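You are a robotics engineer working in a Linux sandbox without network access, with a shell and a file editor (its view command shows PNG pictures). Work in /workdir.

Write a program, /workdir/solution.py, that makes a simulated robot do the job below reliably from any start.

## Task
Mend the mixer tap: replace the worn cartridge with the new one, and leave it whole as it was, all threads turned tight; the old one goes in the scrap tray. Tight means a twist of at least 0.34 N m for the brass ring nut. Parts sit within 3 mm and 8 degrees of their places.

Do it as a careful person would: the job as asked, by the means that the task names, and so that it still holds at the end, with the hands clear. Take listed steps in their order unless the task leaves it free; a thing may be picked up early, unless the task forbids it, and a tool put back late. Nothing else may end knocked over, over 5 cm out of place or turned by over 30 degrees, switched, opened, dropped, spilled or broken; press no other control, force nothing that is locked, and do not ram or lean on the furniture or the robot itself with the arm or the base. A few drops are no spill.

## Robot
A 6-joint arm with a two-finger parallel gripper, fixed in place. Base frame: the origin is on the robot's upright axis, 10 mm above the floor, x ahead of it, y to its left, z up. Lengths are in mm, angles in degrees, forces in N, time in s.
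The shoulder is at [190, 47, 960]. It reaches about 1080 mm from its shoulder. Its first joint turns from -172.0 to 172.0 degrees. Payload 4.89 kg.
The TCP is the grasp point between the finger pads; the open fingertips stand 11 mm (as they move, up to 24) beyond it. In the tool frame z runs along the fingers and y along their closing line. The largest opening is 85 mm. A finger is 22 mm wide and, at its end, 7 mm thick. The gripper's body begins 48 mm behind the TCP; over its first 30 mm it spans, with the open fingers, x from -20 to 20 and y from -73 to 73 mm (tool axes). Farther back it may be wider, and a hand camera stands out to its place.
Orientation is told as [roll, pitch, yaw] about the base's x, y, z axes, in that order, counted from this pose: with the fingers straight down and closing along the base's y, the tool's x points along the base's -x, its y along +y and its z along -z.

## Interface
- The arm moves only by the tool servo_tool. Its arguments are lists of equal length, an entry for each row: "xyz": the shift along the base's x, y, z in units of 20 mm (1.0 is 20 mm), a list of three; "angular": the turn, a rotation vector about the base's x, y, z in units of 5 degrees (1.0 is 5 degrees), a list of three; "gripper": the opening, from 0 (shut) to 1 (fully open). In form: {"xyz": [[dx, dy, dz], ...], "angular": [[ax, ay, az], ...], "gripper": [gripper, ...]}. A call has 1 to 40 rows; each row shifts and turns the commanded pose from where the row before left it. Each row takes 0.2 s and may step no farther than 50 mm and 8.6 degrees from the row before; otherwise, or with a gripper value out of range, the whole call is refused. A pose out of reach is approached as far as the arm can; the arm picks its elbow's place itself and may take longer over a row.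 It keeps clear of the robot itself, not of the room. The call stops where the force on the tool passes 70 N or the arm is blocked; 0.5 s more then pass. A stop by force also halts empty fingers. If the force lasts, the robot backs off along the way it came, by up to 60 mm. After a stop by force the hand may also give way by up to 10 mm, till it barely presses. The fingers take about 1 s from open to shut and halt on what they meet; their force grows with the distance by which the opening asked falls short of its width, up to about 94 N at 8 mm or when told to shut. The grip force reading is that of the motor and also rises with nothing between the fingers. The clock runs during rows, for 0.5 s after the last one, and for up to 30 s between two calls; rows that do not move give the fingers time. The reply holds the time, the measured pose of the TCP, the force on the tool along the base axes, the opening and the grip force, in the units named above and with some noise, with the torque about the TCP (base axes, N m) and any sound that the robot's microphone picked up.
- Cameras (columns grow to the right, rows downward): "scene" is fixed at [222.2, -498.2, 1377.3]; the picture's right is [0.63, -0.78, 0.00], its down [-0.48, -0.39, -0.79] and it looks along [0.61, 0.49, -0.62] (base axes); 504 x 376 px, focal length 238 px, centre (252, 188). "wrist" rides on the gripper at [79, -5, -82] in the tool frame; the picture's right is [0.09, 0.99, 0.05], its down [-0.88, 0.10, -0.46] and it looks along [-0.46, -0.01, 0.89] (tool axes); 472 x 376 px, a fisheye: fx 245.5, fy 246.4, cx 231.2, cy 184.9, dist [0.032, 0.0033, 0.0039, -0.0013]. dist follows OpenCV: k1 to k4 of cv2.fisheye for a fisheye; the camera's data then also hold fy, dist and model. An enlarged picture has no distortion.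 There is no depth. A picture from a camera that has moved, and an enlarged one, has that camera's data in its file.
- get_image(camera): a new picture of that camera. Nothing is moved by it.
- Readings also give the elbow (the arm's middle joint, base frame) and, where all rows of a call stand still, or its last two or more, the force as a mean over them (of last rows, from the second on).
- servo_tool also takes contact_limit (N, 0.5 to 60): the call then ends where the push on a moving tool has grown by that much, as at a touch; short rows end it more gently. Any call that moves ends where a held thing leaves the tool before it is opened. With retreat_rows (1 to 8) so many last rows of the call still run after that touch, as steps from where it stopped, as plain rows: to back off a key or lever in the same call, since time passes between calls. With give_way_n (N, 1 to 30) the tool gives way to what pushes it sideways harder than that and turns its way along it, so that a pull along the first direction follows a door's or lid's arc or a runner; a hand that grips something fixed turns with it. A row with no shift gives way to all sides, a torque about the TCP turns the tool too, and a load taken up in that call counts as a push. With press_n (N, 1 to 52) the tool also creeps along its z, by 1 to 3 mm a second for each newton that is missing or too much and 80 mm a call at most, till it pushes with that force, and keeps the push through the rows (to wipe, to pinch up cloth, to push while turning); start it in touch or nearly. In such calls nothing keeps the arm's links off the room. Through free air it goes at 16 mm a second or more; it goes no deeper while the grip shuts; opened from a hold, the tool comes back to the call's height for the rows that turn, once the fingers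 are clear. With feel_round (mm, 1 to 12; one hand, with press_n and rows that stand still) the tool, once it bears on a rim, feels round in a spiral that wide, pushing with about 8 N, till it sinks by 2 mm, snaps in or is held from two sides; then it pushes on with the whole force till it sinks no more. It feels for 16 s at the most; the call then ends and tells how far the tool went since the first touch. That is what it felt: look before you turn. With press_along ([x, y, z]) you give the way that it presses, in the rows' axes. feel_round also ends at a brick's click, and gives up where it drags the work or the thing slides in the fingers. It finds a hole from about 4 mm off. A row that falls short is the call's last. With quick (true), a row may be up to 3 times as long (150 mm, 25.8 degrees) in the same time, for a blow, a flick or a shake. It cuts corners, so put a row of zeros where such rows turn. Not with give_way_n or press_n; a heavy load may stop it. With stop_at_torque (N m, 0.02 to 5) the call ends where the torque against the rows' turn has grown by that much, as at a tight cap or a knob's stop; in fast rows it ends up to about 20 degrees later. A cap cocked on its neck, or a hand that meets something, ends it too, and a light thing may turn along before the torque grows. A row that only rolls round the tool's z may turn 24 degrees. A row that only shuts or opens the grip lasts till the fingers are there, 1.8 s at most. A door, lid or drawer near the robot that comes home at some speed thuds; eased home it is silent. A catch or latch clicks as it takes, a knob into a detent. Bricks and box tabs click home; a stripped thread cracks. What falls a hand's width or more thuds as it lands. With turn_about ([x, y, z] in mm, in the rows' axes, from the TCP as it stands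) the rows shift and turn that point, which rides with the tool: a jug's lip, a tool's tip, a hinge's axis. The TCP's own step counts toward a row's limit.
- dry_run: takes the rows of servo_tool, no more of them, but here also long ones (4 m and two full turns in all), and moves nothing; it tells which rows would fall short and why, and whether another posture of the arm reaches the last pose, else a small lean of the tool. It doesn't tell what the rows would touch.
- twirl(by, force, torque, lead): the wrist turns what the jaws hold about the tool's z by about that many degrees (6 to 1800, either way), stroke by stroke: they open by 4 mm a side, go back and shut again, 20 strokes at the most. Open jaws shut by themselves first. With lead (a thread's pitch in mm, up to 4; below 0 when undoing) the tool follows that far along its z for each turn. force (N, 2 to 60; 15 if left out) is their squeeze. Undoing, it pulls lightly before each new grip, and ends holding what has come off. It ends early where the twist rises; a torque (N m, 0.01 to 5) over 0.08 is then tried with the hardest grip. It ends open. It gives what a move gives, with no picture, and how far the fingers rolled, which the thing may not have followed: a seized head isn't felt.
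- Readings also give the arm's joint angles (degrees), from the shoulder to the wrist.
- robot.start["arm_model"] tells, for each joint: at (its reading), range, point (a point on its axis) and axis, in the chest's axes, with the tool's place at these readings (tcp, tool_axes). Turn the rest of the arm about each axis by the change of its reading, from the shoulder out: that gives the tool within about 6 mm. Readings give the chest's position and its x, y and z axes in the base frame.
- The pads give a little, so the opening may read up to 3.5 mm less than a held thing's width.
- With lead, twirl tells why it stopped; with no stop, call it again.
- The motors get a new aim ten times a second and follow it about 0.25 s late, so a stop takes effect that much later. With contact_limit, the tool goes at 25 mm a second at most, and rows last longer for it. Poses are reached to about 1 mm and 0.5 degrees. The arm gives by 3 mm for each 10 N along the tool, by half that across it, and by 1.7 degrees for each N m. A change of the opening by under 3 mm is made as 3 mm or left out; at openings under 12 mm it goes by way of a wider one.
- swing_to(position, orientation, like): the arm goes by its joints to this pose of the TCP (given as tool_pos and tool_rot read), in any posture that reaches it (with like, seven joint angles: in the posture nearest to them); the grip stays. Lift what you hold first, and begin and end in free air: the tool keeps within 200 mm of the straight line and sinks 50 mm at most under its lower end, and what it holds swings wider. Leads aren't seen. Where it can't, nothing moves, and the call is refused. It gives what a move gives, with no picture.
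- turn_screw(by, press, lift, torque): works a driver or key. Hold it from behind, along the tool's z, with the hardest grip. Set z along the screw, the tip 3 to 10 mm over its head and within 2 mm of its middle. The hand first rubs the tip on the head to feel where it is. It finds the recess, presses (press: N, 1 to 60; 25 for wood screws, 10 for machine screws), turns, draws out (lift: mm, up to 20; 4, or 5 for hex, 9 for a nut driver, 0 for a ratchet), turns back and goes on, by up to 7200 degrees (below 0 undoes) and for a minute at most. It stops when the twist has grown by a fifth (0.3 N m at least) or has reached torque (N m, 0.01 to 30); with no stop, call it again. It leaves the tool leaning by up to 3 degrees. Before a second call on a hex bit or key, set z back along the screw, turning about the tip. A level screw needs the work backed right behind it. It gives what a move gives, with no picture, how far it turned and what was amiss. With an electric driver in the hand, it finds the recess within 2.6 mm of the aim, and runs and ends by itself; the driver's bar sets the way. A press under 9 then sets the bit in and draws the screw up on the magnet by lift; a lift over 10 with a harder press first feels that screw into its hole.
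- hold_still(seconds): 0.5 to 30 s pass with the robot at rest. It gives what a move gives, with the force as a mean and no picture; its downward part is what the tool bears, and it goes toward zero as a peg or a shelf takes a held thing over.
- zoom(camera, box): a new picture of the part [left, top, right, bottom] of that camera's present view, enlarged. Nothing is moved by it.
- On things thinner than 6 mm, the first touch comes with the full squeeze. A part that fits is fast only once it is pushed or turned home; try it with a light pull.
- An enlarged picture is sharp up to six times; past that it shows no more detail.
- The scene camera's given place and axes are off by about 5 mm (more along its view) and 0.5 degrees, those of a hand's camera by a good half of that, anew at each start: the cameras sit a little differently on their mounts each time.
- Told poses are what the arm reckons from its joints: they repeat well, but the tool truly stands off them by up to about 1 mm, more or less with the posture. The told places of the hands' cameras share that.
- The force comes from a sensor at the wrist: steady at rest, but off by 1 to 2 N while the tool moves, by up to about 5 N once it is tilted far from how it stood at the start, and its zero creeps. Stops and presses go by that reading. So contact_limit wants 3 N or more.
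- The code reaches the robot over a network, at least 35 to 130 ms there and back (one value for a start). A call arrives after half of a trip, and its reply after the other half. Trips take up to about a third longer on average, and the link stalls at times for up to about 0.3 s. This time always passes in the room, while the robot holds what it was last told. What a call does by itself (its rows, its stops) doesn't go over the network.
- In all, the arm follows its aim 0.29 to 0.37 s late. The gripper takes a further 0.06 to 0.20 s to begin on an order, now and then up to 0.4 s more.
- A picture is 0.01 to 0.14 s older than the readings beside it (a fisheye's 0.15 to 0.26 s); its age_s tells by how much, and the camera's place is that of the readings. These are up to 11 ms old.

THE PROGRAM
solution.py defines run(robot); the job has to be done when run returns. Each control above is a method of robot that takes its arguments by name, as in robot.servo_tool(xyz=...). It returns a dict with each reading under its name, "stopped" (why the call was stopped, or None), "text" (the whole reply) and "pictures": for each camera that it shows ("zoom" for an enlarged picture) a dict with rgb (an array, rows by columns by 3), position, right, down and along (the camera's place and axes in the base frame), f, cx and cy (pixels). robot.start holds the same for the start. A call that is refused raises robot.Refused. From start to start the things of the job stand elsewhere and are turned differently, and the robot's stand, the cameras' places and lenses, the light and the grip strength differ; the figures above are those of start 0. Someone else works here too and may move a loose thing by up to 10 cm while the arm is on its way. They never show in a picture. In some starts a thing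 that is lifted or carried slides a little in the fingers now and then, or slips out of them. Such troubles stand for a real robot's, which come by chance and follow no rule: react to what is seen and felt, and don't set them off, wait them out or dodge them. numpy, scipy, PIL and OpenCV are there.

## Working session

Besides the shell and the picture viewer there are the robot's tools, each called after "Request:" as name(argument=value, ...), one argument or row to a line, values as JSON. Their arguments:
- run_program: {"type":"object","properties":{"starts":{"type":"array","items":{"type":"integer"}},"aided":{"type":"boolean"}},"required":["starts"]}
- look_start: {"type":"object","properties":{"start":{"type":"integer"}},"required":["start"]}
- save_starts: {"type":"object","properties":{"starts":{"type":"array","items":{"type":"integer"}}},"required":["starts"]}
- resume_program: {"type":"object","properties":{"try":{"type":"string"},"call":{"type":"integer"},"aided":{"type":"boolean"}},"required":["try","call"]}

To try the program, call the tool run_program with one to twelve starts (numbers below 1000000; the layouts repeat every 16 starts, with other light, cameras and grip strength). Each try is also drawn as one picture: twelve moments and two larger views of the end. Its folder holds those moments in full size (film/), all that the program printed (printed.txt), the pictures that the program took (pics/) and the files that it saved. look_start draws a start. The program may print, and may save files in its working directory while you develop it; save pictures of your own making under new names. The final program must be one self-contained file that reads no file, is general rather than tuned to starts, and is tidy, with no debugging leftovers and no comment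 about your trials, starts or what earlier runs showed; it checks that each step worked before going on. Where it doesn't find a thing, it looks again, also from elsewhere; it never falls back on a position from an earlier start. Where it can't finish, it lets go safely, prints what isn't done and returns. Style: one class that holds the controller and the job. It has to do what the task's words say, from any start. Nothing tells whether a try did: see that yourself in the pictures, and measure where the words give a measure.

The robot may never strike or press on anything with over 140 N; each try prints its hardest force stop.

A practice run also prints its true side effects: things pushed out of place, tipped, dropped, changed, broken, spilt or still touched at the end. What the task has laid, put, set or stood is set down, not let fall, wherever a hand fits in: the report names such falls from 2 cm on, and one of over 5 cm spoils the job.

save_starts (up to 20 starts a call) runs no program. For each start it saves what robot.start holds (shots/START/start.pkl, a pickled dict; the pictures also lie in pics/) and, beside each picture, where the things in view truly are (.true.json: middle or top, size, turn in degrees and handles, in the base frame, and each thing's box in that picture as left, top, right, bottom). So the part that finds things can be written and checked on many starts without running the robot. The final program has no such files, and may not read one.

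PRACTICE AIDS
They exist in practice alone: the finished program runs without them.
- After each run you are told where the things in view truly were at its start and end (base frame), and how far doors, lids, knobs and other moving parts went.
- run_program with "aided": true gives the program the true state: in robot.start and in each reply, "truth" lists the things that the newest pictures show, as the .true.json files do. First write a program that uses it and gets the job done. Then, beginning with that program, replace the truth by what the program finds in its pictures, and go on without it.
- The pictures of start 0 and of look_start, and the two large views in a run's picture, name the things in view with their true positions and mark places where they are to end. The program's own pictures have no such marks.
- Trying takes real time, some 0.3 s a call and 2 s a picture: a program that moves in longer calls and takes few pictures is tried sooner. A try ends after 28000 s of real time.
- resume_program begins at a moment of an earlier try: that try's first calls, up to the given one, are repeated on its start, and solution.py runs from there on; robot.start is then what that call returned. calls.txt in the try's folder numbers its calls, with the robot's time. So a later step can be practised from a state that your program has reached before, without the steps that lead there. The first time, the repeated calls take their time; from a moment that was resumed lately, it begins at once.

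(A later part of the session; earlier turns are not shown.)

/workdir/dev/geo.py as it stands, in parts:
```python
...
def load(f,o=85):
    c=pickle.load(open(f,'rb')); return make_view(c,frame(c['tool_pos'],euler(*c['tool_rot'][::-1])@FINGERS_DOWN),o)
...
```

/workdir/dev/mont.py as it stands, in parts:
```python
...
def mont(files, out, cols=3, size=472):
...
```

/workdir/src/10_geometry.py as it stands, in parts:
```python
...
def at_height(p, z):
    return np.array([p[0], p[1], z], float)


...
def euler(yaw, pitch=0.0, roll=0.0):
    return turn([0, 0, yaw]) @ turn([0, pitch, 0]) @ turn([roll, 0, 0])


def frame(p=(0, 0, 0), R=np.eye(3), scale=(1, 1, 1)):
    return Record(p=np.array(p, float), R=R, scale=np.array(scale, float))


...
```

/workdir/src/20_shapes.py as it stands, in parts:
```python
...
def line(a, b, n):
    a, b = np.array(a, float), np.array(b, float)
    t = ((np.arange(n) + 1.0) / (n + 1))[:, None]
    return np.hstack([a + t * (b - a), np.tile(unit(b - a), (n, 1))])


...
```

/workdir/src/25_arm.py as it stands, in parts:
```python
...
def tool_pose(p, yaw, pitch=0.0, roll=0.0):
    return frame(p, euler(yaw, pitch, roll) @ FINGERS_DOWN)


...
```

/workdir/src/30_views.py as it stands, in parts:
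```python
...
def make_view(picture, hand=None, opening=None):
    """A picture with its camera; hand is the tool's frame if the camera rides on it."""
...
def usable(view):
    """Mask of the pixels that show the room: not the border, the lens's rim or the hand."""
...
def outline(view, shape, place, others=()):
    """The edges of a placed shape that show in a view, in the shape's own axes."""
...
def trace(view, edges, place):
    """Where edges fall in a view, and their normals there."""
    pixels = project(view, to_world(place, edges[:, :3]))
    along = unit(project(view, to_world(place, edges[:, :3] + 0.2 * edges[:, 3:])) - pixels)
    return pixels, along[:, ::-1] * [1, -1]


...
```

```bash
cd /workdir; cat src/10_geometry.py src/20_shapes.py src/22_parts.py
```

```text
import itertools
from functools import lru_cache
from types import SimpleNamespace as Record

import cv2
import numpy as np
from scipy import ndimage
from scipy.spatial import ConvexHull
from scipy.spatial.transform import Rotation

UP = np.array([0.0, 0.0, 1.0])
FINGERS_DOWN = np.diag([-1.0, 1.0, -1.0])


# ---------------------------------------------------------------- geometry

def unit(v):
    v = np.asarray(v, float)
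    return v / (np.linalg.norm(v, axis=-1, keepdims=True) + 1e-12)


def length(v):
    return float(np.linalg.norm(v))


def wrap(angle, period=360.0):
    return (angle + period / 2) % period - period / 2


def heading(v):
    return float(np.degrees(np.arctan2(v[1], v[0])))


def towards(angle):
    return np.array([np.cos(np.radians(angle)), np.sin(np.radians(angle)), 0.0])


def between(a, b):
    return float(np.degrees(np.arccos(np.clip(unit(a) @ unit(b), -1, 1))))


def at_height(p, z):
    return np.array([p[0], p[1], z], float)


def turn(vector):
    """Rotation matrix of a rotation vector in degrees."""
    return cv2.Rodrigues(np.radians(np.asarray(vector, float)))[0]


def euler(yaw, pitch=0.0, roll=0.0):
    return turn([0, 0, yaw]) @ turn([0, pitch, 0]) @ turn([roll, 0, 0])


def frame(p=(0, 0, 0), R=np.eye(3), scale=(1, 1, 1)):
    return Record(p=np.array(p, float), R=R, scale=np.array(scale, float))


def to_world(f, points):
    return (points * f.scale) @ f.R.T + f.p


def to_local(f, points):
    return ((points - f.p) @ f.R) / f.scale


def changed(record, **fields):
    return Record(**{**vars(record), **fields})


# ------------------------------------------------------------------ shapes
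# A shape is a set of solids (turned or convex) with the edges that show on them.

def ring(r, z, x=0.0, y=0.0, n=40):
    a = (np.arange(n) + 0.5) * 2 * np.pi / n
    c, s = np.cos(a), np.sin(a)
    return np.stack([x + r * c, y + r * s, z + 0 * a, -s, c, 0 * a], 1)


def line(a, b, n):
    a, b = np.array(a, float), np.array(b, float)
    t = ((np.arange(n) + 1.0) / (n + 1))[:, None]
    return np.hstack([a + t * (b - a), np.tile(unit(b - a), (n, 1))])


def turned(outer, inner=None, place=frame()):
    """A solid of revolution; its profiles are rows of (radius, height)."""
    return Record(outer=np.array(outer, float), place=place, planes=None,
                  inner=None if inner is None else np.array(inner, float))


def convex(corners):
    corners = np.array(corners, float)
    return Record(corners=corners, planes=np.unique(ConvexHull(corners).equations.round(6), axis=0))


def box_corners(xs, ys, zs):
    return np.array(list(itertools.product(xs, ys, zs)), float)


def box_edges(corners, counts):
    return [line(corners[i], corners[i | bit], n)
            for bit, n in zip((4, 2, 1), counts) for i in range(8) if n and not i & bit]


def make_shape(solids, edges):
    return Record(solids=solids, edges=np.vstack(edges) if edges else np.zeros((0, 6)))


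def inside(shape, points, skin=0.4):
    hit = np.zeros(points.shape[:-1], bool)
    for solid in shape.solids:
        if solid.planes is not None:
            hit |= (points @ solid.planes[:, :3].T + solid.planes[:, 3]).max(-1) < -skin
            continue
        q = to_local(solid.place, points)
        r, z = np.hypot(q[..., 0], q[..., 1]), q[..., 2]
        radii, heights = solid.outer.T
        within = (z > heights[0] + skin) & (z < heights[-1] - skin) & (r < np.interp(z, heights, radii) - skin)
        if solid.inner is not None:
            within &= r > np.interp(z, solid.inner[:, 1], solid.inner[:, 0]) + skin
        hit |= within
    return hit


def flanks(solid, eye):
    """The lines along which the sight from the eye grazes a turned solid."""
    e = to_local(solid.place, eye)
    rows = []
    for (r0, z0), (r1, z1) in zip(solid.outer[:-1], solid.outer[1:]):
        if z1 - z0 < 4.5:
            continue
        cosine = (r0 + (r1 - r0) * (e[2] - z0) / (z1 - z0)) / (np.hypot(e[0], e[1]) + 1e-9)
        if abs(cosine) > 0.97:
            continue
        for side in (-1, 1):
            d = towards(heading(e) + side * np.degrees(np.arccos(cosine)))
            ends = to_world(solid.place, np.array([r0 * d + z0 * UP, r1 * d + z1 * UP]))
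            rows.append(line(*ends, 2 if z1 - z0 < 9 else 7))
    return rows


def all_edges(shape, eye):
    round_solids = (s for s in shape.solids if s.planes is None)
    return np.vstack([shape.edges] + [row for s in round_solids for row in flanks(s, eye)])


SIGHT_STEPS = np.concatenate([np.arange(1.0, 12, 1.2), np.arange(12, 50, 2.5), np.arange(50, 150, 5.0)])


def hidden(points, eye, things):
    """Which points the things, pairs of shape and frame, hide from the eye."""
    probes = points[:, None] + unit(eye - points)[:, None] * SIGHT_STEPS[:, None]
    covered = np.zeros(len(points), bool)
    for shape, place in things:
        covered |= inside(shape, to_local(place, probes)).any(1)
    return covered


# The tap's parts at their nominal size. Origin: the middle of the underside; z: up the tap's axis;
# x: away from the spout. Their true width and height scales are measured at every start.

def lathe_part(outer, inner=None, marks=(), solids=(), edges=()):
    rims = [ring(r, z, n=int(14 + 1.4 * r)) for r, z in [*outer, *marks]]
    return make_shape([turned(outer, inner), *solids], [*rims, *edges])


def cartridge_shape():
    lugs = [box_corners((-2.95, 2.95), (side * 16.6, side * 19.2), (20.6, 26.4)) for side in (-1, 1)]
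    return lathe_part([(15.6, 0), (16.8, 1.3), (16.8, 34.5), (16.1, 35.3), (11.9, 35.31), (11.9, 50.5),
                       (11.15, 51.3), (4.8, 51.31), (4.8, 70.25), (3.6, 71.4)],
                      marks=[(16.9, 4.2), (16.9, 6.2)], solids=[convex(lug) for lug in lugs],
                      edges=[e for lug in lugs for e in box_edges(lug, (3, 1, 3))])


def lever_shape():
    arm = np.array([(x, y, z) for x, zs in ((-83.8, (25.4, 31.7)), (-19, (16, 26))) for y in (-9.7, 9.7) for z in zs])
    dots = [ring(2.2, 27.45, -9.6, y, 10) for y in (-3.83, 3.83)]
    return lathe_part([(22, 0), (22, 24.1), (19.6, 27.4)], [(5.3, 0), (5.3, 20), (-1, 20.1)], marks=[(5.3, 0)],
                      solids=[convex(arm)], edges=dots + box_edges(arm, (14, 5, 0)))


def body_shape():
    plate = box_corners(PLATE[0], PLATE[1], (0, PLATE_TOP))
    along_spout = frame((0, 0, 43.2), euler(0, -81.65))
    mouth = ring(11.9, 108.5, n=20)
    mouth = np.hstack([to_world(along_spout, mouth[:, :3]), mouth[:, 3:] @ along_spout.R.T])
    column = turned([(28.7, PLATE_TOP), (28.7, 20.7), (25.5, 20.71), (25.5, 72.6), (19.2, 72.61), (19.2, 88)],
                    [(-1, 62.5), (17.4, 62.6), (17.4, 88)])
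    screws = [ring(4, 18, x, y, 14) for x in (-59.5, 45) for y in (-54.5, 54.5)]
    return make_shape([convex(plate), column, turned([(11.9, 24), (11.9, 108.5)], place=along_spout)],
                      box_edges(plate, (16, 16, 0)) + screws + [ring(28.7, 20.7), ring(25.5, 72.6), ring(19.2, 88), mouth])


def stacked(layers):
    solids, edges = [], []
    for shape, z in layers:
        edges.append(shape.edges + [0, 0, z, 0, 0, 0])
        solids += [convex(s.corners + z * UP) if s.planes is not None else
                   changed(s, place=changed(s.place, p=s.place.p + z * UP)) for s in shape.solids]
    return make_shape(solids, edges)


PLATE = ((-71.5, 56.8), (-66.6, 66.6))
PLATE_TOP = 17.0
BODY = body_shape()
LEVER = lever_shape()
CARTRIDGE = cartridge_shape()
DOME = lathe_part([(25.4, 0), (25.4, 33), (20.2, 38.3)], [(23.5, 0), (23.5, 32), (12.6, 32.01), (12.6, 38.3)],
                  marks=[(12.6, 38.3), (23.5, 0), (12.6, 32)])
NUT = lathe_part([(22.85, 0), (22.85, 21), (22.3, 25.4)], [(19.8, 0), (19.8, 21), (12.55, 21.01), (12.55, 25.4)],
                 marks=[(12.55, 25.4), (19.8, 0), (12.55, 21)])
SEAT = {"cartridge": 63.0, "nut": 77.2, "dome": 72.8, "lever": 115.0}
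WHOLE_TAP = stacked([(BODY, 0), (DOME, SEAT["dome"]), (LEVER, SEAT["lever"])])


def fingertip(opening):
    """How far the fingertips stand beyond the TCP; the linkage swings them forward as they shut."""
    return np.sqrt(57.15 ** 2 - (min(opening, 85) / 2 - 4.9) ** 2) - 32.4


@lru_cache(maxsize=None)
def hand_shape(opening):
    tip, y = fingertip(opening), opening / 2
    pad = ((y, tip), (y + 7.5, tip), (y + 13, tip - 22), (y + 13, tip - 39), (y, tip - 39))
    links = ((y + 1, tip - 39), (y + 14, tip - 38), (y + 33, tip - 46), (70, -85), (12, -85))
    solids = [convex([(x, side * a, b) for x in (-half, half) for a, b in profile])
              for profile, half in ((pad, 11), (links, 19)) for side in (-1, 1)]
    return make_shape(solids + [convex(np.vstack([ring(39, z, n=10)[:, :3] for z in (-64, -150)]))], [])
```

```bash
cd /workdir; cat src/25_arm.py src/30_views.py
```

```text
# --------------------------------------------------------------------- arm

def measure_arm(start):
    model = start["arm_model"]
    point, axis = np.array(model["point"], float), np.array(model["axis"], float)
    return Record(root=point[0] + start["chest position"], upper=length(point[3] - point[1]),
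                  fore=length(point[4] - point[3]), aside=(point[6] - point[0]) @ axis[1],
                  wrist=length(point[6] - point[5]), hand=length(model["tcp"] - point[6]),
                  roll_limit=model["range"][6][1] - 7)


def posture(arm, p, pointing):
    """Where the joints lie, elbow up, with the TCP at p and the fingers along pointing."""
    head = p - arm.hand * pointing
    out = head - arm.root
    swing = heading(out) - np.degrees(np.arcsin(min(1, arm.aside / length(out[:2]))))
    side = towards(swing + 90)
    zero = unit(np.cross(pointing, side))
    neck = head - arm.wrist * zero
    wrist = neck - arm.aside * side
    span = length(wrist - arm.root)
    along = (span ** 2 + arm.upper ** 2 - arm.fore ** 2) / (2 * span)
    chord = unit(wrist - arm.root)
    elbow = arm.root + along * chord + np.sqrt(max(0, arm.upper ** 2 - along ** 2)) * np.cross(chord, side)
    return Record(head=head, neck=neck, wrist=wrist, elbow=elbow, zero=zero, span=span, swing=swing)


def roll_of(arm, pose):
    """The last joint's angle at a pose."""
    zero = posture(arm, pose.p, pose.R[:, 2]).zero
    return float(np.degrees(np.arctan2(np.cross(zero, -pose.R[:, 0]) @ pose.R[:, 2], -zero @ pose.R[:, 0])))


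def pose_from(arm, p, pointing, roll):
    x = -turn(pointing * roll) @ posture(arm, p, pointing).zero
    return frame(p, np.stack([x, np.cross(pointing, x), pointing], 1))


def reachable(arm, pose):
    joints = posture(arm, pose.p, pose.R[:, 2])
    return (220 < joints.span < arm.upper + arm.fore - 9 and abs(wrap(joints.swing)) < 165
            and abs(roll_of(arm, pose)) < arm.roll_limit)


def blend(arm, a, b, t):
    """A pose between two others, on a way that never takes the last joint past its ends."""
    return pose_from(arm, a.p + t * (b.p - a.p), unit(a.R[:, 2] + t * (b.R[:, 2] - a.R[:, 2])),
                     (1 - t) * roll_of(arm, a) + t * roll_of(arm, b))


def tool_pose(p, yaw, pitch=0.0, roll=0.0):
    return frame(p, euler(yaw, pitch, roll) @ FINGERS_DOWN)


def shifted(pose, by):
    return changed(pose, p=pose.p + by)


# ---------------------------------------------------------------- pictures

def make_view(picture, hand=None, opening=None):
    """A picture with its camera; hand is the tool's frame if the camera rides on it."""
    rgb = np.ascontiguousarray(picture["rgb"])
    return Record(rgb=rgb, tone=np.log(rgb.astype(np.float32) + 30) * 100, cache={},
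                  eye=np.array(picture["position"], float),
                  axes=np.array([picture[k] for k in ("right", "down", "along")], float),
                  focal=np.array([picture["f"], picture.get("fy") or picture["f"]], float),
                  centre=np.array([picture["cx"], picture["cy"]], float) - 0.5,
                  dist=np.array(picture["dist"], float) if picture.get("model") == "fisheye" else None,
                  hand=hand, opening=opening)


def remounted(view, error):
    """The view with its camera shifted and turned on the hand (mm, degrees; tool axes)."""
    R = view.hand.R
    return changed(view, eye=view.eye + R @ error[:3], axes=view.axes @ turn(R @ error[3:6]).T)


def bent(view, angle):
    return angle * (1 + np.polyval(np.append(view.dist[::-1], 0), angle * angle))


def project(view, points):
    q = (np.asarray(points, float) - view.eye) @ view.axes.T
    if view.dist is None:
        gain = 1 / np.maximum(q[..., 2], 1e-3)
    else:
        r = np.hypot(q[..., 0], q[..., 1]) + 1e-9
        gain = bent(view, np.minimum(np.arctan2(r, q[..., 2]), 1.6)) / r
    return q[..., :2] * gain[..., None] * view.focal + view.centre


def sight(view, pixel):
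    q = (np.asarray(pixel, float) - view.centre) / view.focal
    if view.dist is not None:
        r = length(q) + 1e-9
        angles = np.linspace(0, 1.5, 200)
        q = q / r * np.tan(np.interp(r, bent(view, angles), angles))
    return unit(np.append(q, 1) @ view.axes)


def on_level(view, pixel, z):
    d = sight(view, pixel)
    return view.eye + d * (z - view.eye[2]) / min(d[2], -0.05)


def magnification(view, point):
    """Pixels per mm near a point."""
    side = unit(np.cross(point - view.eye, view.axes[1]))
    return length(project(view, point + side) - project(view, point))


def sample(image, pixels, nearest=False):
    flat = np.clip(pixels, -9, 9999).reshape(-1, 2).astype(np.float32)
    rows = np.pad(flat, ((0, -len(flat) % 512 or 512), (0, 0))).reshape(-1, 512, 2)
    values = cv2.remap(image, rows, None, cv2.INTER_NEAREST if nearest else cv2.INTER_LINEAR)
    return values.reshape((-1,) + image.shape[2:])[:len(flat)].reshape(pixels.shape[:-1] + image.shape[2:])


def usable(view):
    """Mask of the pixels that show the room: not the border, the lens's rim or the hand."""
    if "usable" not in view.cache:
        mask = np.zeros(view.rgb.shape[:2], np.uint8)
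        mask[3:-3, 3:-3] = 1
        if view.dist is not None:
            v, u = np.indices(mask.shape)
            mask[np.hypot(u - view.centre[0], v - view.centre[1]) > 0.98 * view.focal[0]] = 0
        if view.hand is not None:
            for solid in hand_shape(view.opening).solids:
                corners = to_world(view.hand, solid.corners)
                corners = (corners[:, None] + corners[None]).reshape(-1, 3) / 2
                corners = corners[(corners - view.eye) @ view.axes[2] > 8]
                pixels = np.clip(project(view, corners), -20000, 20000).astype(np.int32)
                cv2.fillConvexPoly(mask, cv2.convexHull(pixels), 0)
        view.cache["usable"] = cv2.erode(mask, np.ones((3, 3), np.uint8))
    return view.cache["usable"]


def smoothed(view, blur):
    key = ("smoothed", round(blur, 1))
    if key not in view.cache:
        view.cache[key] = cv2.GaussianBlur(view.tone, (0, 0), key[1])
    return view.cache[key]


def outline(view, shape, place, others=()):
    """The edges of a placed shape that show in a view, in the shape's own axes."""
    edges = all_edges(shape, to_local(place, view.eye))
    points = to_world(place, edges[:, :3])
    shown = sample(usable(view), project(view, points), nearest=True) > 0
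    shown[shown] = ~hidden(points[shown], view.eye, [(shape, place), *others])
    return edges[shown]


def trace(view, edges, place):
    """Where edges fall in a view, and their normals there."""
    pixels = project(view, to_world(place, edges[:, :3]))
    along = unit(project(view, to_world(place, edges[:, :3] + 0.2 * edges[:, 3:])) - pixels)
    return pixels, along[:, ::-1] * [1, -1]


def match_edges(view, shape, place, reach, others=()):
    """For each visible edge point, the edge of the picture that lies across it within reach (mm)."""
    edges = outline(view, shape, place, others)
    if len(edges) < 4:
        return None
    pixels, normals = trace(view, edges, place)
    zoom = magnification(view, to_world(place, edges[:, :3].mean(0)))
    span = max(2.5, reach * zoom)
    image = smoothed(view, 0.8 if span < 8 else 1.4)
    offsets = np.arange(-np.ceil(span) - 2, np.ceil(span) + 3)
    probes = pixels[:, None] + normals[:, None] * offsets[:, None]
    aside = 1.5 * (normals[:, ::-1] * [1, -1])[:, None]
    left, middle, right = (sample(image, probes + k * aside) for k in (-1, 0, 1))
    across = np.linalg.norm(np.gradient(left + middle + right, axis=1), axis=2) / 3
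    slant = np.linalg.norm(right - left, axis=2)[:, 1:-1] / 3
    before, here, after = across[:, :-2], across[:, 1:-1], across[:, 2:]
    peak = (here >= before) & (here > after) & (here > 1.0) & (slant < 0.6 * here)
    peak &= sample(usable(view), probes[:, 1:-1], nearest=True) > 0
    strength = here / (here + 4)
    merit = peak * strength * np.exp(-1.2 * (offsets[1:-1] / span) ** 2)
    best = (np.arange(len(edges)), merit.argmax(1))
    shift = offsets[1:-1][best[1]] + 0.5 * (after - before)[best] / ((2 * here - before - after)[best] + 1e-6)
    found = merit[best] > 0
    return Record(points=edges[found, :3], normals=normals[found], zoom=zoom, count=len(edges),
                  targets=(pixels + normals * shift[:, None])[found], weights=strength[best][found])


def misfit(match, view, place):
    """Distances (mm) of matched edge points from their edges in the picture."""
    pixels = project(view, to_world(place, match.points))
    return ((pixels - match.targets) * match.normals).sum(1) / match.zoom


def fit(scene, spread, reaches):
    """Fits parameters, zero to within spread at first, so that modelled edges meet pictured ones.

    scene(parameters) lists (view, shape, frame, other things). Gives the parameters and, for each
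    entry, the share of its edge points that found an edge and how many were in view.
    """
    spread = np.asarray(spread, float)
    x = np.zeros(len(spread))
    shares = []
    for reach in reaches:
        matches = [match_edges(view, shape, place, reach, others) for view, shape, place, others in scene(x)]
        if not any(m and len(m.points) for m in matches):
            return x, np.zeros((len(matches), 2))

        def misfits(y):
            return [misfit(m, entry[0], entry[2]) if m else np.zeros(0) for m, entry in zip(matches, scene(y))]

        strengths = np.concatenate([m.weights for m in matches if m])
        widths = np.concatenate([np.full(len(m.points), max(reach / 3, 0.5 / m.zoom)) for m in matches if m])
        r = np.concatenate(misfits(x))
        slopes = np.stack([np.concatenate(misfits(x + d)) - r for d in np.diag(spread) * 0.01], 1) * 100
        for _ in range(4):
            w = strengths / (widths ** 2 + r ** 2) / (1 + (r / widths / 2) ** 2)
            normal = slopes.T @ (slopes * w[:, None]) + np.eye(len(x))
            x = x - spread * np.linalg.solve(normal, slopes.T @ (w * r) + x / spread)
            r = np.concatenate(misfits(x))
        shares = [(np.minimum(m.weights * 2.5, 1)[np.abs(e) < max(0.45, 0.9 / m.zoom)].sum() / m.count, m.count)
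                  if m else (0.0, 0) for m, e in zip(matches, misfits(x))]
    return x, np.array(shares)
```

```bash
cd /workdir; cat dev/base.py dev/a1.py dev/c1.py dev/geo.py dev/mont.py
```

```text
import numpy as np, cv2, pickle
from scipy.spatial.transform import Rotation as Rot
R0 = np.diag([-1.0, 1.0, -1.0])
def rot_of(rpy): return Rot.from_euler('xyz', rpy, degrees=True).as_matrix() @ R0
def project(cam, P):
    d = np.atleast_2d(np.asarray(P, float)) - cam['position']
    x, y, z = d @ cam['right'], d @ cam['down'], d @ cam['along']
    if cam.get('model') == 'fisheye':
        r = np.hypot(x, y) + 1e-9; t = np.arctan2(r, z); k = cam['dist']
        td = t * (1 + k[0]*t**2 + k[1]*t**4 + k[2]*t**6 + k[3]*t**8)
        u, v = x/r*td, y/r*td
    else:
        u, v = x/z, y/z
    return np.stack([cam['cx'] + cam['f']*u, cam['cy'] + cam.get('fy', cam['f'])*v], -1)
class Ctl:
    def __init__(s, robot):
        s.r = robot; s.last = robot.start
        s.p = np.array(s.last['tool_pos'], float); s.R = rot_of(s.last['tool_rot']); s.g = min(1, s.last['grip_width']/85)
        s.n = 0; s.truth = {}; s.note(s.last)
    def note(s, rep):
        for t in rep.get('truth', []) or []:
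            s.truth[t['name']] = t
    def show(s, tag, rep):
        skip = ('clock','tool_pos','tool_rot','ft_force','torque:','grip_width','grip_force','joint angles','elbow','chest','joints allow','stopped in')
        extra = [l for l in rep['text'].split('\n') if not l.startswith(skip)]
        print(tag, '| t', rep['clock'], rep['tool_pos'], rep['tool_rot'], 'F', rep['ft_force'], 'T', rep['torque'], 'g', rep['grip_width'], rep['grip_force'], 'j6', rep['joint angles'][-1], 'STOP ' + str(rep['stopped'])[:110] if rep.get('stopped') else '', extra or '')
    def tell(s, *names):
        s.pic('wrist'); s.pic('scene')
        for n, t in s.truth.items():
            if any(k in n for k in names): print('   TRUTH', n, t.get('centre'), t['size'], t['yaw'], t.get('tilt'), t.get('foot_top_z'))
    def sync(s):
        s.p = np.array(s.last['tool_pos'], float); s.R = rot_of(s.last['tool_rot'])
    def move(s, p=None, rpy=None, g=None, step=30, astep=8, tag='move', pad=0, **kw):
        p = s.p if p is None else np.array(p, float)
        R = s.R if rpy is None else rot_of(rpy)
        if g is not None: s.g = g/85
        d = p - s.p; w = Rot.from_matrix(R @ s.R.T).as_rotvec(degrees=True)
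        n = int(max(1, np.ceil(np.linalg.norm(d)/step), np.ceil(np.linalg.norm(w)/astep)))
        rows = [(d/n/20, w/n/5)]*n + [(np.zeros(3), np.zeros(3))]*pad
        for i in range(0, len(rows), 40):
            rr = rows[i:i+40]
            s.last = s.r.servo_tool(xyz=[a.tolist() for a, b in rr], angular=[b.tolist() for a, b in rr], gripper=[s.g]*len(rr), **kw)
            s.note(s.last)
            if s.last['stopped']: break
        s.p, s.R = p, R
        if s.last['stopped']: s.sync()
        s.show(tag + str(np.round(p, 1)), s.last)
        if s.last['stopped'] and 'passed its limit' in s.last['stopped']: raise RuntimeError('force stop')
        return s.last
    def call(s, name, **kw):
        s.last = getattr(s.r, name)(**kw); s.note(s.last); s.sync(); s.show(name + str(kw), s.last); return s.last
    def pic(s, cam='wrist', name=None):
        rep = s.r.get_image(camera=cam); s.note(rep); c = rep['pictures'][cam]
        if name: s.save(name, c, rep)
        return c
    def save(s, name, c, rep):
        c = dict(c); c['truth'] = rep.get('truth'); c['tool_pos'] = s.last['tool_pos']; c['tool_rot'] = s.last['tool_rot']
        pickle.dump(c, open(name + '.pkl', 'wb')); cv2.imwrite(name + '.png', c['rgb'][..., ::-1])
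    def zoom(s, P, half_mm, name, cam='wrist', c=None):
        c = c or s.pic(cam)
        u, v = project(c, P)[0]; h = half_mm*c['f']/np.linalg.norm(np.array(P) - c['position'])
        H, W = c['rgb'].shape[:2]
        box = [int(max(0, u-h)), int(max(0, v-h)), int(min(W, u+h)), int(min(H, v+h))]
        rep = s.r.zoom(camera=cam, box=box); s.note(rep); z = rep['pictures']['zoom']
        pass
        s.save(name, z, rep); return z
def roll(c, deg, dz=0, step=20, **kw):
    n = int(np.ceil(abs(deg)/step))
    ax = -c.R[:, 2]
    c.last = c.r.servo_tool(xyz=[[0, 0, dz/n/20]]*n, angular=[(ax*deg/n/5).tolist()]*n, gripper=[c.g]*n, **kw)
    c.p = c.p + [0, 0, dz]; c.R = Rot.from_rotvec(ax*deg, degrees=True).as_matrix() @ c.R
    if c.last['stopped']: c.sync()
    c.show(f'roll {deg}', c.last); return c.last
def reach(p, R):
    w = np.array(p) - R[:, 2]*142
    r = np.hypot(w[0]-60, w[1]); rr = np.sqrt(r*r - 134**2)
    a = np.arctan2(w[1], w[0]-60) - np.arctan2(134, rr); e = np.array([np.cos(a), np.sin(a), 0]); l = np.array([-e[1], e[0], 0])
    d = np.cross(R[:, 2], l); d /= np.linalg.norm(d)
    return np.hypot(rr - 100*d@e, w[2] - 100*d[2] - 960)
def reach(p, R):
    w = np.array(p) - R[:, 2]*242
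    r = np.hypot(w[0]-60, w[1]); rr = np.sqrt(r*r - 134**2)
    a = np.arctan2(w[1], w[0]-60) - np.arctan2(134, rr); e = np.array([np.cos(a), np.sin(a), 0]); l = np.array([-e[1], e[0], 0])
    d = np.cross(R[:, 2], l); d /= np.linalg.norm(d)
    return np.hypot(rr - 100*d@e, w[2] - 100*d[2] - 960)
def run(robot):
    try: job(robot)
    except RuntimeError as e: print('GAVE UP', e)
def job(robot):
    c = Ctl(robot); show = c.show
    c.show = lambda tag, rep: ('heard' in rep['text'] or 'out of reach' in rep['text'] or (rep['stopped'] and 'as much as was asked' not in rep['stopped'])) and show(tag, rep)
    def go(p, yaw=None, g=None, **kw):
        c.p = np.array(c.last['tool_pos']); c.R = rot_of(c.last['tool_rot'])
        if reach(p, R0) > 812: raise RuntimeError('reach')
        r = c.move(p, [0, 0, c.yaw if yaw is None else yaw], g, **kw)
        if yaw is not None: c.yaw = yaw
        if r['stopped'] and 'as much as' not in r['stopped']:
            robot.hold_still(seconds=2); c.pic(name='lost'); c.tell('lever', 'dome', 'cart', 'nut'); raise RuntimeError('stopped ' + r['stopped'])
        return r
    def st(n):
        c.pic(); t = c.truth[n]; p = np.array(t['centre'], float)
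        if n == 'tap lever':
            a = np.radians(t['yaw'] + 90); p[:2] += (t['size'][1] - t['size'][0])/2*np.array([np.cos(a), np.sin(a)])
        return p, t
    def inhand(n, tag):
        p, t = st(n); d = rot_of(c.last['tool_rot']).T @ (p - c.last['tool_pos'])
        print('  hand', n, tag, d.round(1), 'yaw', round((t['yaw'] - c.last['tool_rot'][2] + 180) % 360 - 180), 'tilt', t['tilt'], 'g', c.last['grip_width'], 't', c.last['clock'])
        return np.array(c.last['tool_pos']) - p
    D = c.truth['chrome dome']; T = np.array(D['centre']); L = c.truth['tap lever']; z0 = c.truth['new cartridge']['foot_top_z'][0]
    k = (L['foot_top_z'][1] - z0)/148; s = L['size'][1]/106; Y = L['yaw'] + 90; c.yaw = 0
    H = lambda h: z0 + h*k
    ex = np.array([np.cos(np.radians(Y)), np.sin(np.radians(Y))]); ey = np.array([-ex[1], ex[0]])
    at = lambda xy, z: [xy[0], xy[1], z]
    go(at(T[:2] - 90*ex, max(c.p[2], z0 + 330)), Y, step=45); c.pic(); c.pic('scene')
    print('clutter', [(n, int((np.array(t['centre'][:2]) - T[:2])@ex), int((np.array(t['centre'][:2]) - T[:2])@ey), t['size']) for n, t in c.truth.items() if 'centre' in t and n not in ('tap lever', 'chrome dome')])
    used = []
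    def spot(n):
        best = None
        for a in range(-100, 40, 10):
            for b in range(-260, 261, 10):
                if abs(b) < 125*s: continue
                q = T[:2] + a*ex + b*ey
                cl = min([np.linalg.norm(q2 - t['centre'][:2]) - np.hypot(*t['size'][:2])/2 - (40 if t['size'][2] > 90 else 0) for m, t in c.truth.items() if 'centre' in t and m != 'leaflet' for q2 in (q, q - 70*ex)] + [np.linalg.norm(q - u) - 30 for u in used])
                sc = min(cl, 60)*10 - np.hypot(a, b)
                if best is None or sc > best[0]: best = (sc, q)
        used.append(best[1])
        if n == 'tap lever': used.append(best[1] - 70*ex)
        return best[1]
    hi = H(178)
    place = {}
    def park(n, q, h):
        go(at(T, hi), step=8); inhand(n, 'lifted')
        go(at(q, hi), Y); inhand(n, 'carried')
        go(at(q, z0 + h + 12)); inhand(n, 'lowered')
        go(at(q, z0 + h - 10), step=2, contact_limit=4)
        c.move(g=c.last['grip_width'] + 18); place[n] = st(n)[0]
        go(at(q, hi))
    def fetch(n, h, w, yaw):
        for i in range(4):
            p, t = st(n)
            if np.linalg.norm(p - place[n]) > 3 or i == 0:
                if np.linalg.norm(p - place[n]) > 3: print('MOVED', n, i, (p - place[n]).round(), t['yaw'], 't', c.last['clock'])
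                place[n] = p; go(at(p, hi), yaw(t), g=w + 20)
            else: break
        go(at(p, z0 + h)); p2, t = st(n)
        if np.linalg.norm(p - p2) > 3: print('MOVED LATE', n, (p2 - p).round()); go(at(p, hi)); return fetch(n, h, w, yaw)
        c.move(g=0); inhand(n, 'gripped')
        go(at(p, hi)); inhand(n, 'lifted')
    def over(n, yaw):
        go(at(T, hi), yaw); d = inhand(n, 'carried')
        go(at(T + d, hi)); return d
    place['new cartridge'] = np.array(c.truth['new cartridge']['centre']); tray0 = c.truth['scrap']['top']
    go(at(T, H(200))); go(at(T, H(136)), g=44*s + 20); c.move(g=0); park('tap lever', spot('tap lever'), 21*k)
    go(at(T, hi), g=51*s + 18); go(at(T, H(80) + 21)); c.move(g=0); park('chrome dome', spot('chrome dome'), 7*k + 21)
    go(at(T, hi), g=46*s + 14); go(at(T, H(80) + 21))
    roll(c, c.last['joint angles'][-1] - 150)
    for i in range(8):
        c.move(g=46*s - 5); c.move(c.p + [0, 0, 1.5]); roll(c, 300, 1.2); c.move(pad=2)
        z = c.last['tool_pos'][2]; r = c.move(c.p + [0, 0, 5], pad=2)
        print('  undo', i, r['mean force'], round(r['tool_pos'][2] - z, 1), st('brass ring nut')[1]['foot_top_z'])
        if r['mean force'][2] > -3: break
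        c.move(c.p + [0, 0, -6.5]); c.move(g=46*s + 12); roll(c, -300)
    c.yaw = c.last['tool_rot'][2]
    park('brass ring nut', spot('nut'), 3*k + 21)
    go(at(T, hi), g=45); go(at(T, H(101) + 24)); c.move(g=0); c.pic('scene'); print('tray', tray0, c.truth['scrap']['top'])
    park('worn cartridge', c.truth['scrap']['top'], 38*k + 28); print('tray', c.truth['scrap']['top'])
    fetch('new cartridge', 38*k + 24, 26, lambda t: (t['yaw'] + 90 - Y + 90) % 180 - 90 + Y)
    d = over('new cartridge', Y); c.move(at(c.p, H(101) + 24 - 8), step=2, pad=2); inhand('new cartridge', 'in'); print(c.last['mean force'], c.last['tool_pos'][2] - H(101) - 24)
    c.move(c.p + [0, 0, 8]); c.move(g=45); go(at(T, hi))
    fetch('brass ring nut', 3*k + 21, 46*s, lambda t: Y)
    over('brass ring nut', Y); c.move(at(c.p, H(80) + 21), step=3, pad=2); inhand('brass ring nut', 'on'); print(c.last['mean force'], c.last['tool_pos'][2] - H(80) - 21)
    for i in range(8):
        c.move(g=46*s - 4)
        r = roll(c, c.last['joint angles'][-1] - 150, -0.8, step=8, stop_at_torque=0.2)
        c.move(g=46*s + 12)
        if r['stopped']: break
        roll(c, 300)
    c.call('twirl', by=40, force=40, torque=0.7, lead=1.5); c.g = c.last['grip_width']/85; c.yaw = c.last['tool_rot'][2]
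    go(at(T, hi)); print('nut', st('brass ring nut')[1]['foot_top_z'])
    for n, h, w, hh, yaw in (('chrome dome', 7*k + 21, 51*s, H(80) + 21, lambda t: Y), ('tap lever', 21*k, 44*s, H(136), lambda t: t['yaw'] + 90)):
        fetch(n, h, w, yaw); over(n, Y); c.move(at(c.p, hh + 3), step=3)
        for i in range(12):
            r = c.move(c.p + [0, 0, -3], pad=2)
            if 'snap' in r['text']: break
        c.move(at(c.p, c.last['tool_pos'][2])); c.move(g=w + 18); go(at(T, hi))
    go(at(T[:2] - 100*ex, z0 + 300)); c.tell('lever', 'dome'); print('DONE')
import pickle
class C:
    def __init__(s, robot):
        s.robot = robot; s.last = robot.start; s.arm = measure_arm(robot.start); s.g = 85; s.log = []; s.truth = {t['name']: t for t in robot.start['truth']}
    def pose(s): return tool_pose(s.last['tool_pos'], *s.last['tool_rot'][::-1])
    def move(s, b):
        a = s.pose(); assert reachable(s.arm, b)
        n = int(max(length(b.p - a.p)/45, (between(a.R[:, 2], b.R[:, 2]) + abs(roll_of(s.arm, a) - roll_of(s.arm, b)) + length(b.p - a.p)/6)/8)) + 1
        w = [blend(s.arm, a, b, min(1, i/n)) for i in range(n + 3)]
        rows = [((q.p - p.p)/20, Rotation.from_matrix(q.R @ p.R.T).as_rotvec(degrees=True)/5) for p, q in zip(w, w[1:])]
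        for i in range(0, len(rows), 40):
            r = rows[i:i+40]
            s.last = s.robot.servo_tool(xyz=[x.tolist() for x, _ in r], angular=[x.tolist() for _, x in r], gripper=[s.g/85]*len(r))
            if s.last['stopped'] or 'out of reach' in s.last['text']: print(s.last['text']); raise RuntimeError
    def keep(s, tag, rep, k):
        for t in rep.get('truth', []): s.truth[t['name']] = t
        s.log.append(dict(tag=tag, pic=rep['pictures'][k], pos=s.last['tool_pos'], rot=s.last['tool_rot'], g=s.last['grip_width']))
        return make_view(rep['pictures'][k])
    def pic(s, tag): return s.keep(tag, s.robot.get_image(camera='wrist'), 'wrist')
    def zoom(s, tag, v, pts):
        px = project(v, pts); c = (px.min(0) + px.max(0))/2; h = (px.max(0) - px.min(0)).max()/2; H, W = v.rgb.shape[:2]
        rep = s.robot.zoom(camera='wrist', box=[int(max(0, c[0]-h)), int(max(0, c[1]-h)), int(min(W, c[0]+h)), int(min(H, c[1]+h))])
        if not hasattr(s, 'said'): s.said = 1; open('keys.txt', 'w').write(str(list(rep)) + rep['text'])
        return s.keep(tag, rep, 'zoom')
def run(robot):
    c = C(robot); t = c.truth
    if 'new cartridge' not in t: c.pic('x')
    z0 = t['new cartridge']['foot_top_z'][0]; T = at_height(t['chrome dome']['centre'], z0); Y = t['tap lever']['yaw'] + 90; top = t['tap lever']['foot_top_z'][1]
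    c.keep('scene', robot.start, 'scene')
    az = heading(T - c.arm.root); p0 = c.pose(); zs = p0.p[2] + 110; rs = np.random.RandomState(int(abs(T[0]))); a0 = az + rs.uniform(-15, 15)
    r0 = p0.p - c.arm.root
    c.move(tool_pose(at_height(c.arm.root + min(500, length(r0[:2]))*towards(heading(r0)), zs), 0))
    for d in (-15, 15):
        c.move(tool_pose(at_height(c.arm.root + 490*towards(a0 + d), zs), a0, -20)); c.pic('far')
    box = lambda m, h: T + box_corners((-112 - m, 60 + m), (-70 - m, 70 + m), (0, h)) @ euler(Y).T
    for v in (200, -200, 0):
        for back in range(0, 300, 15):
            q = tool_pose(T + (-70 - back)*towards(az) + v*towards(az + 90) + 420*UP, az, -min(20, back/3))
            if reachable(c.arm, q): break
        c.move(q); w = c.pic('mid'); c.zoom('midz', w, box(25, 100))
    for yaw, pitch, back in ((0, -25, 60), (0, 0, 0), (-100, 0, 0), (100, 0, 0)):
        c.move(tool_pose(at_height(T - back*towards(az), top + 55), az + yaw, pitch)); w = c.pic('near')
        c.zoom('nearz', w, np.vstack([box(0, 17), T + (top - z0)*UP + ring(35, 0)[:, :3]]))
    pickle.dump(dict(log=c.log, truth=c.truth, start={k: v for k, v in robot.start.items() if k != 'pictures'}), open('data.pkl', 'wb'))
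import pickle, glob, sys
sys.path.insert(0,'/workdir/dev'); from mont import mont
for f in ['10_geometry','20_shapes','30_views']: exec(open(f'/workdir/src/{f}.py').read())
def fingertip(o): return np.sqrt(57.15**2-(o/2-4.9)**2)-32.4
def hand_shape(o):
    tip=fingertip(o); y=o/2; S=[]
    for s in (-1,1):
        S.append(convex([(x,s*a,b) for x in (-11,11) for a,b in ((y,tip),(y+8,tip),(y+14,tip-20),(y+14,tip-39),(y,tip-39))]))
        S.append(convex([(x,s*a,b) for x in (-19,19) for a,b in ((y+1,tip-39),(y+14,tip-38),(y+33,tip-47),(70,-80),(6,-80))]))
    S.append(convex(box_corners((-36,36),(-40,40),(-80,-62))))
    return make_shape(S,[])
def load(f,o=85):
    c=pickle.load(open(f,'rb')); return make_view(c,frame(c['tool_pos'],euler(*c['tool_rot'][::-1])@FINGERS_DOWN),o)
def draw(view,items,k=2):
    im=cv2.resize(view.rgb[...,::-1],None,fx=k,fy=k,interpolation=cv2.INTER_CUBIC)
    m=cv2.resize(usable(view),None,fx=k,fy=k); im[m==0,0]=np.minimum(im[m==0,0].astype(int)+90,255)
    for it in items:
        e=outline(view,it[0],it[1],it[2] if len(it)>2 else ())
        if not len(e): continue
        p,n=trace(view,e,it[1]); t=n[:,::-1]*[1,-1]
        for a,b in zip(p,t): cv2.line(im,tuple((((a-b*1.5)+.5)*k*16-8).astype(int)),tuple((((a+b*1.5)+.5)*k*16-8).astype(int)),(0,255,0),1,cv2.LINE_AA,4)
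    return im
G={}
G['cart']=dict(r=17,z1=36,z2=37,rc=16,rn=12,z3=51,z4=52,rnc=11,rs=5,z5=70,z6=71.5,rsc=3.7,za=3.5,zb=5.5,ly=19,lw=3,l0=20,l1=26)
def cart(g):
    g=Record(**g); lugs=[box_corners((-g.lw,g.lw),(s*(g.r-.3),s*g.ly),(g.l0,g.l1)) for s in (-1,1)]
    return make_shape([turned([(g.r-1,0),(g.r,1),(g.r,g.z1),(g.rc,g.z2),(g.rn,g.z2+.01),(g.rn,g.z3),(g.rnc,g.z4),(g.rs,g.z4+.01),(g.rs,g.z5),(g.rsc,g.z6)])]+[convex(l) for l in lugs],
      [ring(g.r,g.za),ring(g.r,g.zb),ring(g.r,g.z1),ring(g.rc,g.z2),ring(g.rn,g.z2),ring(g.rn,g.z3),ring(g.rnc,g.z4),ring(g.rs,g.z4),ring(g.rs,g.z5),ring(g.rsc,g.z6)]+[e for l in lugs for e in box_edges(l,(4,2,4))])
G['nut']=dict(r=22.6,z1=21.5,h=25.5,rh=12.7,rt=22)
def nut(g):
    g=Record(**g); return make_shape([turned([(g.r,0),(g.r,g.h-.7),(g.rt,g.h)],[(20,0),(20,22),(g.rh,22.01),(g.rh,g.h)])],[ring(g.r,0,n=90),ring(g.r,g.z1,n=90),ring(g.rt,g.h,n=90),ring(g.rh,g.h)])
G['dome']=dict(r=25.5,z1=33,h=38,rt=19.5,rh=13)
def dome(g):
    g=Record(**g); return make_shape([turned([(g.r,0),(g.r,g.z1),(g.rt,g.h)],[(23.5,0),(23.5,32),(g.rh,32.01),(g.rh,g.h)])],[ring(g.r,0),ring(g.r,g.z1),ring(g.rt,g.h),ring(g.rh,g.h)])
G['lever']=dict(r=22,z1=24,h=27,rt=19.5,dx=-10.5,dy=4.2,dr=2.4,w=10.5,L=84,a0=17.5,a1=26,b0=25,b1=32.5,dz=27.2)
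def lever(g):
    g=Record(**g); c=np.array([(x,y,z) for x,zs in ((-g.L,(g.b0,g.b1)),(-19,(g.a0,g.a1))) for y in (-g.w,g.w) for z in zs])
    return make_shape([turned([(g.r,0),(g.r,g.z1),(g.rt,g.h)]),convex(c)],[ring(g.r,0),ring(g.r,g.z1),ring(g.rt,g.h),ring(g.dr,g.dz,g.dx,g.dy,12),ring(g.dr,g.dz,g.dx,-g.dy,12)]+box_edges(c,(16,6,0)))
G['tap']=dict(x0=-85,x1=55,y=70,h=16,sx0=-73,sx1=43,sy=58,sr=4.5,sz=16.6,rf=30.5,zf=18,rf2=29,zf2=19.5,r=25.5,zb=73,rc=19.5,zc=88,ri=18.5,rp=11.5,zp=55,lp=112,tp=0.0)
def tap(g):
    g=Record(**g); c=box_corners((g.x0,g.x1),(-g.y,g.y),(0,g.h)); sp=frame((0,0,g.zp),euler(0,-90+g.tp)); e=ring(g.rp,g.lp)
    return make_shape([convex(c),turned([(g.rf,g.h),(g.rf,g.zf),(g.rf2,g.zf2),(g.r,g.zf2+.01),(g.r,g.zb),(g.rc,g.zb+.01),(g.rc,g.zc)],[(0,60),(17.5,60.1),(17.5,g.zc)]),turned([(g.rp,24),(g.rp,g.lp)],place=sp)],
      box_edges(c,(20,20,0))+[ring(g.sr,g.sz,x,y,16) for x in (g.sx0,g.sx1) for y in (-g.sy,g.sy)]+[ring(g.rf,g.h),ring(g.rf,g.zf),ring(g.r,g.zb),ring(g.rc,g.zb),ring(g.rc,g.zc),ring(g.ri,g.zc),np.hstack([to_world(sp,e[:,:3]),e[:,3:]@sp.R.T])])
D='/workdir/runs/015_start0/'
views=dict(cart=[load(f) for f in sorted(glob.glob(D+'new_*.pkl'))],nut=[load(f) for f in sorted(glob.glob(D+'nut_*.pkl'))],
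  dome=[load('/workdir/runs/006_start0/dome_t.pkl',70)],lever=[load(f) for f in sorted(glob.glob(D+'lever_*.pkl'))],
  tap=[load(f) for f in sorted(glob.glob(D+'tap_*.pkl'))+sorted(glob.glob(D+'seat_*.pkl'))])
P=dict(cart=[933,-264,751.7,58],nut=[700,-181,751.7,0],dome=[735,-92,751.7,0],lever=[739,-281,751.7,4],tap=[888,-180,751.7,4])
F=dict(cart=cart,nut=nut,dome=dome,lever=lever,tap=tap)
if __name__=='__main__':
    ims=[]
    for n,i in (('tap',0),('tap',1),('tap',7),('lever',5),('cart',1),('nut',4)):
        ims.append(draw(views[n][i],[(F[n](G[n]),frame(P[n][:3],euler(P[n][3])))]))
    mont(ims,'/workdir/pics/m.png',3,560)
import sys, numpy as np, cv2
def mont(files, out, cols=3, size=472):
    ims=[]
    for f in files:
        im = cv2.imread(f) if isinstance(f,str) else f
        if im is None: im=np.zeros((size,size,3),np.uint8)
        s=size/max(im.shape[:2]); im=cv2.resize(im,None,fx=s,fy=s,interpolation=cv2.INTER_AREA if s<1 else cv2.INTER_CUBIC)
        c=np.zeros((size,size,3),np.uint8); c[:min(size,im.shape[0]),:min(size,im.shape[1])]=im[:size,:size]
        if isinstance(f,str): cv2.putText(c,'/'.join(f.split('/')[-2:])[-36:],(3,12),0,0.4,(0,255,0),1)
        ims.append(c)
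    while len(ims)%cols: ims.append(np.zeros((size,size,3),np.uint8))
    cv2.imwrite(out,np.vstack([np.hstack(ims[i:i+cols]) for i in range(0,len(ims),cols)]))
if __name__=='__main__':
    mont(sys.argv[4:], sys.argv[1], int(sys.argv[2]), int(sys.argv[3]))
```

```bash
cd /workdir; ls runs; ls runs/017_start24; cat runs/017_start24/keys.txt; cat shots/3/pics/*scene*.true.json | head -c 3000
```

```text
002_start1
003_start0
004_start0
005_start0
006_start0
007_start0
008_start0
009_start0
010_start0
011_start0
012_start0
013_start0
014_start1
014_start10
014_start11
014_start12
014_start13
014_start2
014_start3
014_start4
014_start6
014_start7
014_start8
014_start9
015_start0
016_start16
016_start17
016_start18
016_start19
016_start20
016_start21
016_start22
016_start23
017_start24
017_start25
017_start26
017_start27
017_start28
017_start29
017_start30
017_start31
calls.txt
data.pkl
film
film.png
keys.txt
pics
printed.txt
solution.py
['stopped', 'text', '2.19 times; it has an f, cx and cy of its own', 'truth', 'pictures']2.19 times; it has an f, cx and cy of its own{"time_s": 0.0, "things": [{"name": "new cartridge", "centre": [28.0, -814.0, 872.0], "size": [42.0, 37.0, 79.0], "yaw": 175.0, "tilt": 0, "foot_top_z": [832.0, 912.0], "box": [176, 237, 190, 248]}, {"name": "chrome dome", "centre": [195.0, -736.0, 934.0], "size": [56.0, 56.0, 42.0], "yaw": -140.0, "tilt": 0, "foot_top_z": [913.0, 955.0], "box": [224, 236, 243, 255]}, {"name": "tap lever", "centre": [173.0, -710.0, 978.0], "size": [49.0, 118.0, 36.0], "yaw": -140.0, "tilt": 0, "foot_top_z": [960.0, 996.0], "box": [220, 215, 241, 256]}, {"name": "scrap", "top": [405.0, -557.0, 836.0], "size": [136.0, 108.0], "yaw": -180.0}]}
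```

```bash
cd /workdir; cat > dev/lib.py <<'EOF'
import pickle, glob, sys, time
sys.path.insert(0,'/workdir/dev'); from mont import mont
for f in sorted(glob.glob('/workdir/src/[0-9]*.py')): exec(compile(open(f).read(), f, 'exec'))
def survey(path):
    d=pickle.load(open(path,'rb')); V={}
    for e in d['log']:
        v=make_view(e['pic']) if e['tag']=='scene' else make_view(e['pic'],tool_pose(e['pos'],*e['rot'][::-1]),round(e['g']))
        V.setdefault(e['tag'],[]).append(v)
    t=d['truth']; z0=t['new cartridge']['foot_top_z'][0]; L=t['tap lever']; s=L['size'][1]/106
    return V,t,frame(at_height(t['chrome dome']['centre'],z0),euler(L['yaw']+90),(s,s,(L['foot_top_z'][1]-z0)/148)),d['start']
SURVEYS=sorted(glob.glob('/workdir/runs/01[67]_*/data.pkl'))
def draw(view,items=(),k=1,mask=False):
    im=cv2.resize(view.rgb[...,::-1],None,fx=k,fy=k,interpolation=cv2.INTER_CUBIC)
    if mask:
        m=cv2.resize(usable(view),None,fx=k,fy=k); im[m==0,0]=np.minimum(im[m==0,0].astype(int)+90,255)
    for it in items:
        e=outline(view,it[0],it[1],it[2] if len(it)>2 else ())
        if not len(e): continue
        p,n=trace(view,e,it[1]); t=n[:,::-1]*[1,-1]
        for a,b in zip(p,t): cv2.line(im,tuple((((a-b*1.0)+.5)*k*16-8).astype(int)),tuple((((a+b*1.0)+.5)*k*16-8).astype(int)),(0,255,0),1,cv2.LINE_AA,4)
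    return im
EOF
cat > /tmp/t.py <<'EOF'
exec(open('/workdir/dev/lib.py').read())
ims=[]
for p in SURVEYS[:4]:
    V,t,T,s=survey(p)
    ims+=[draw(V['scene'][0]),draw(V['far'][0],mask=True),draw(V['mid'][0]),draw(V['mid'][2])]
mont(ims,'/workdir/pics/m.png',4,450)
EOF
python3 /tmp/t.py
```

```text
(no output)
```

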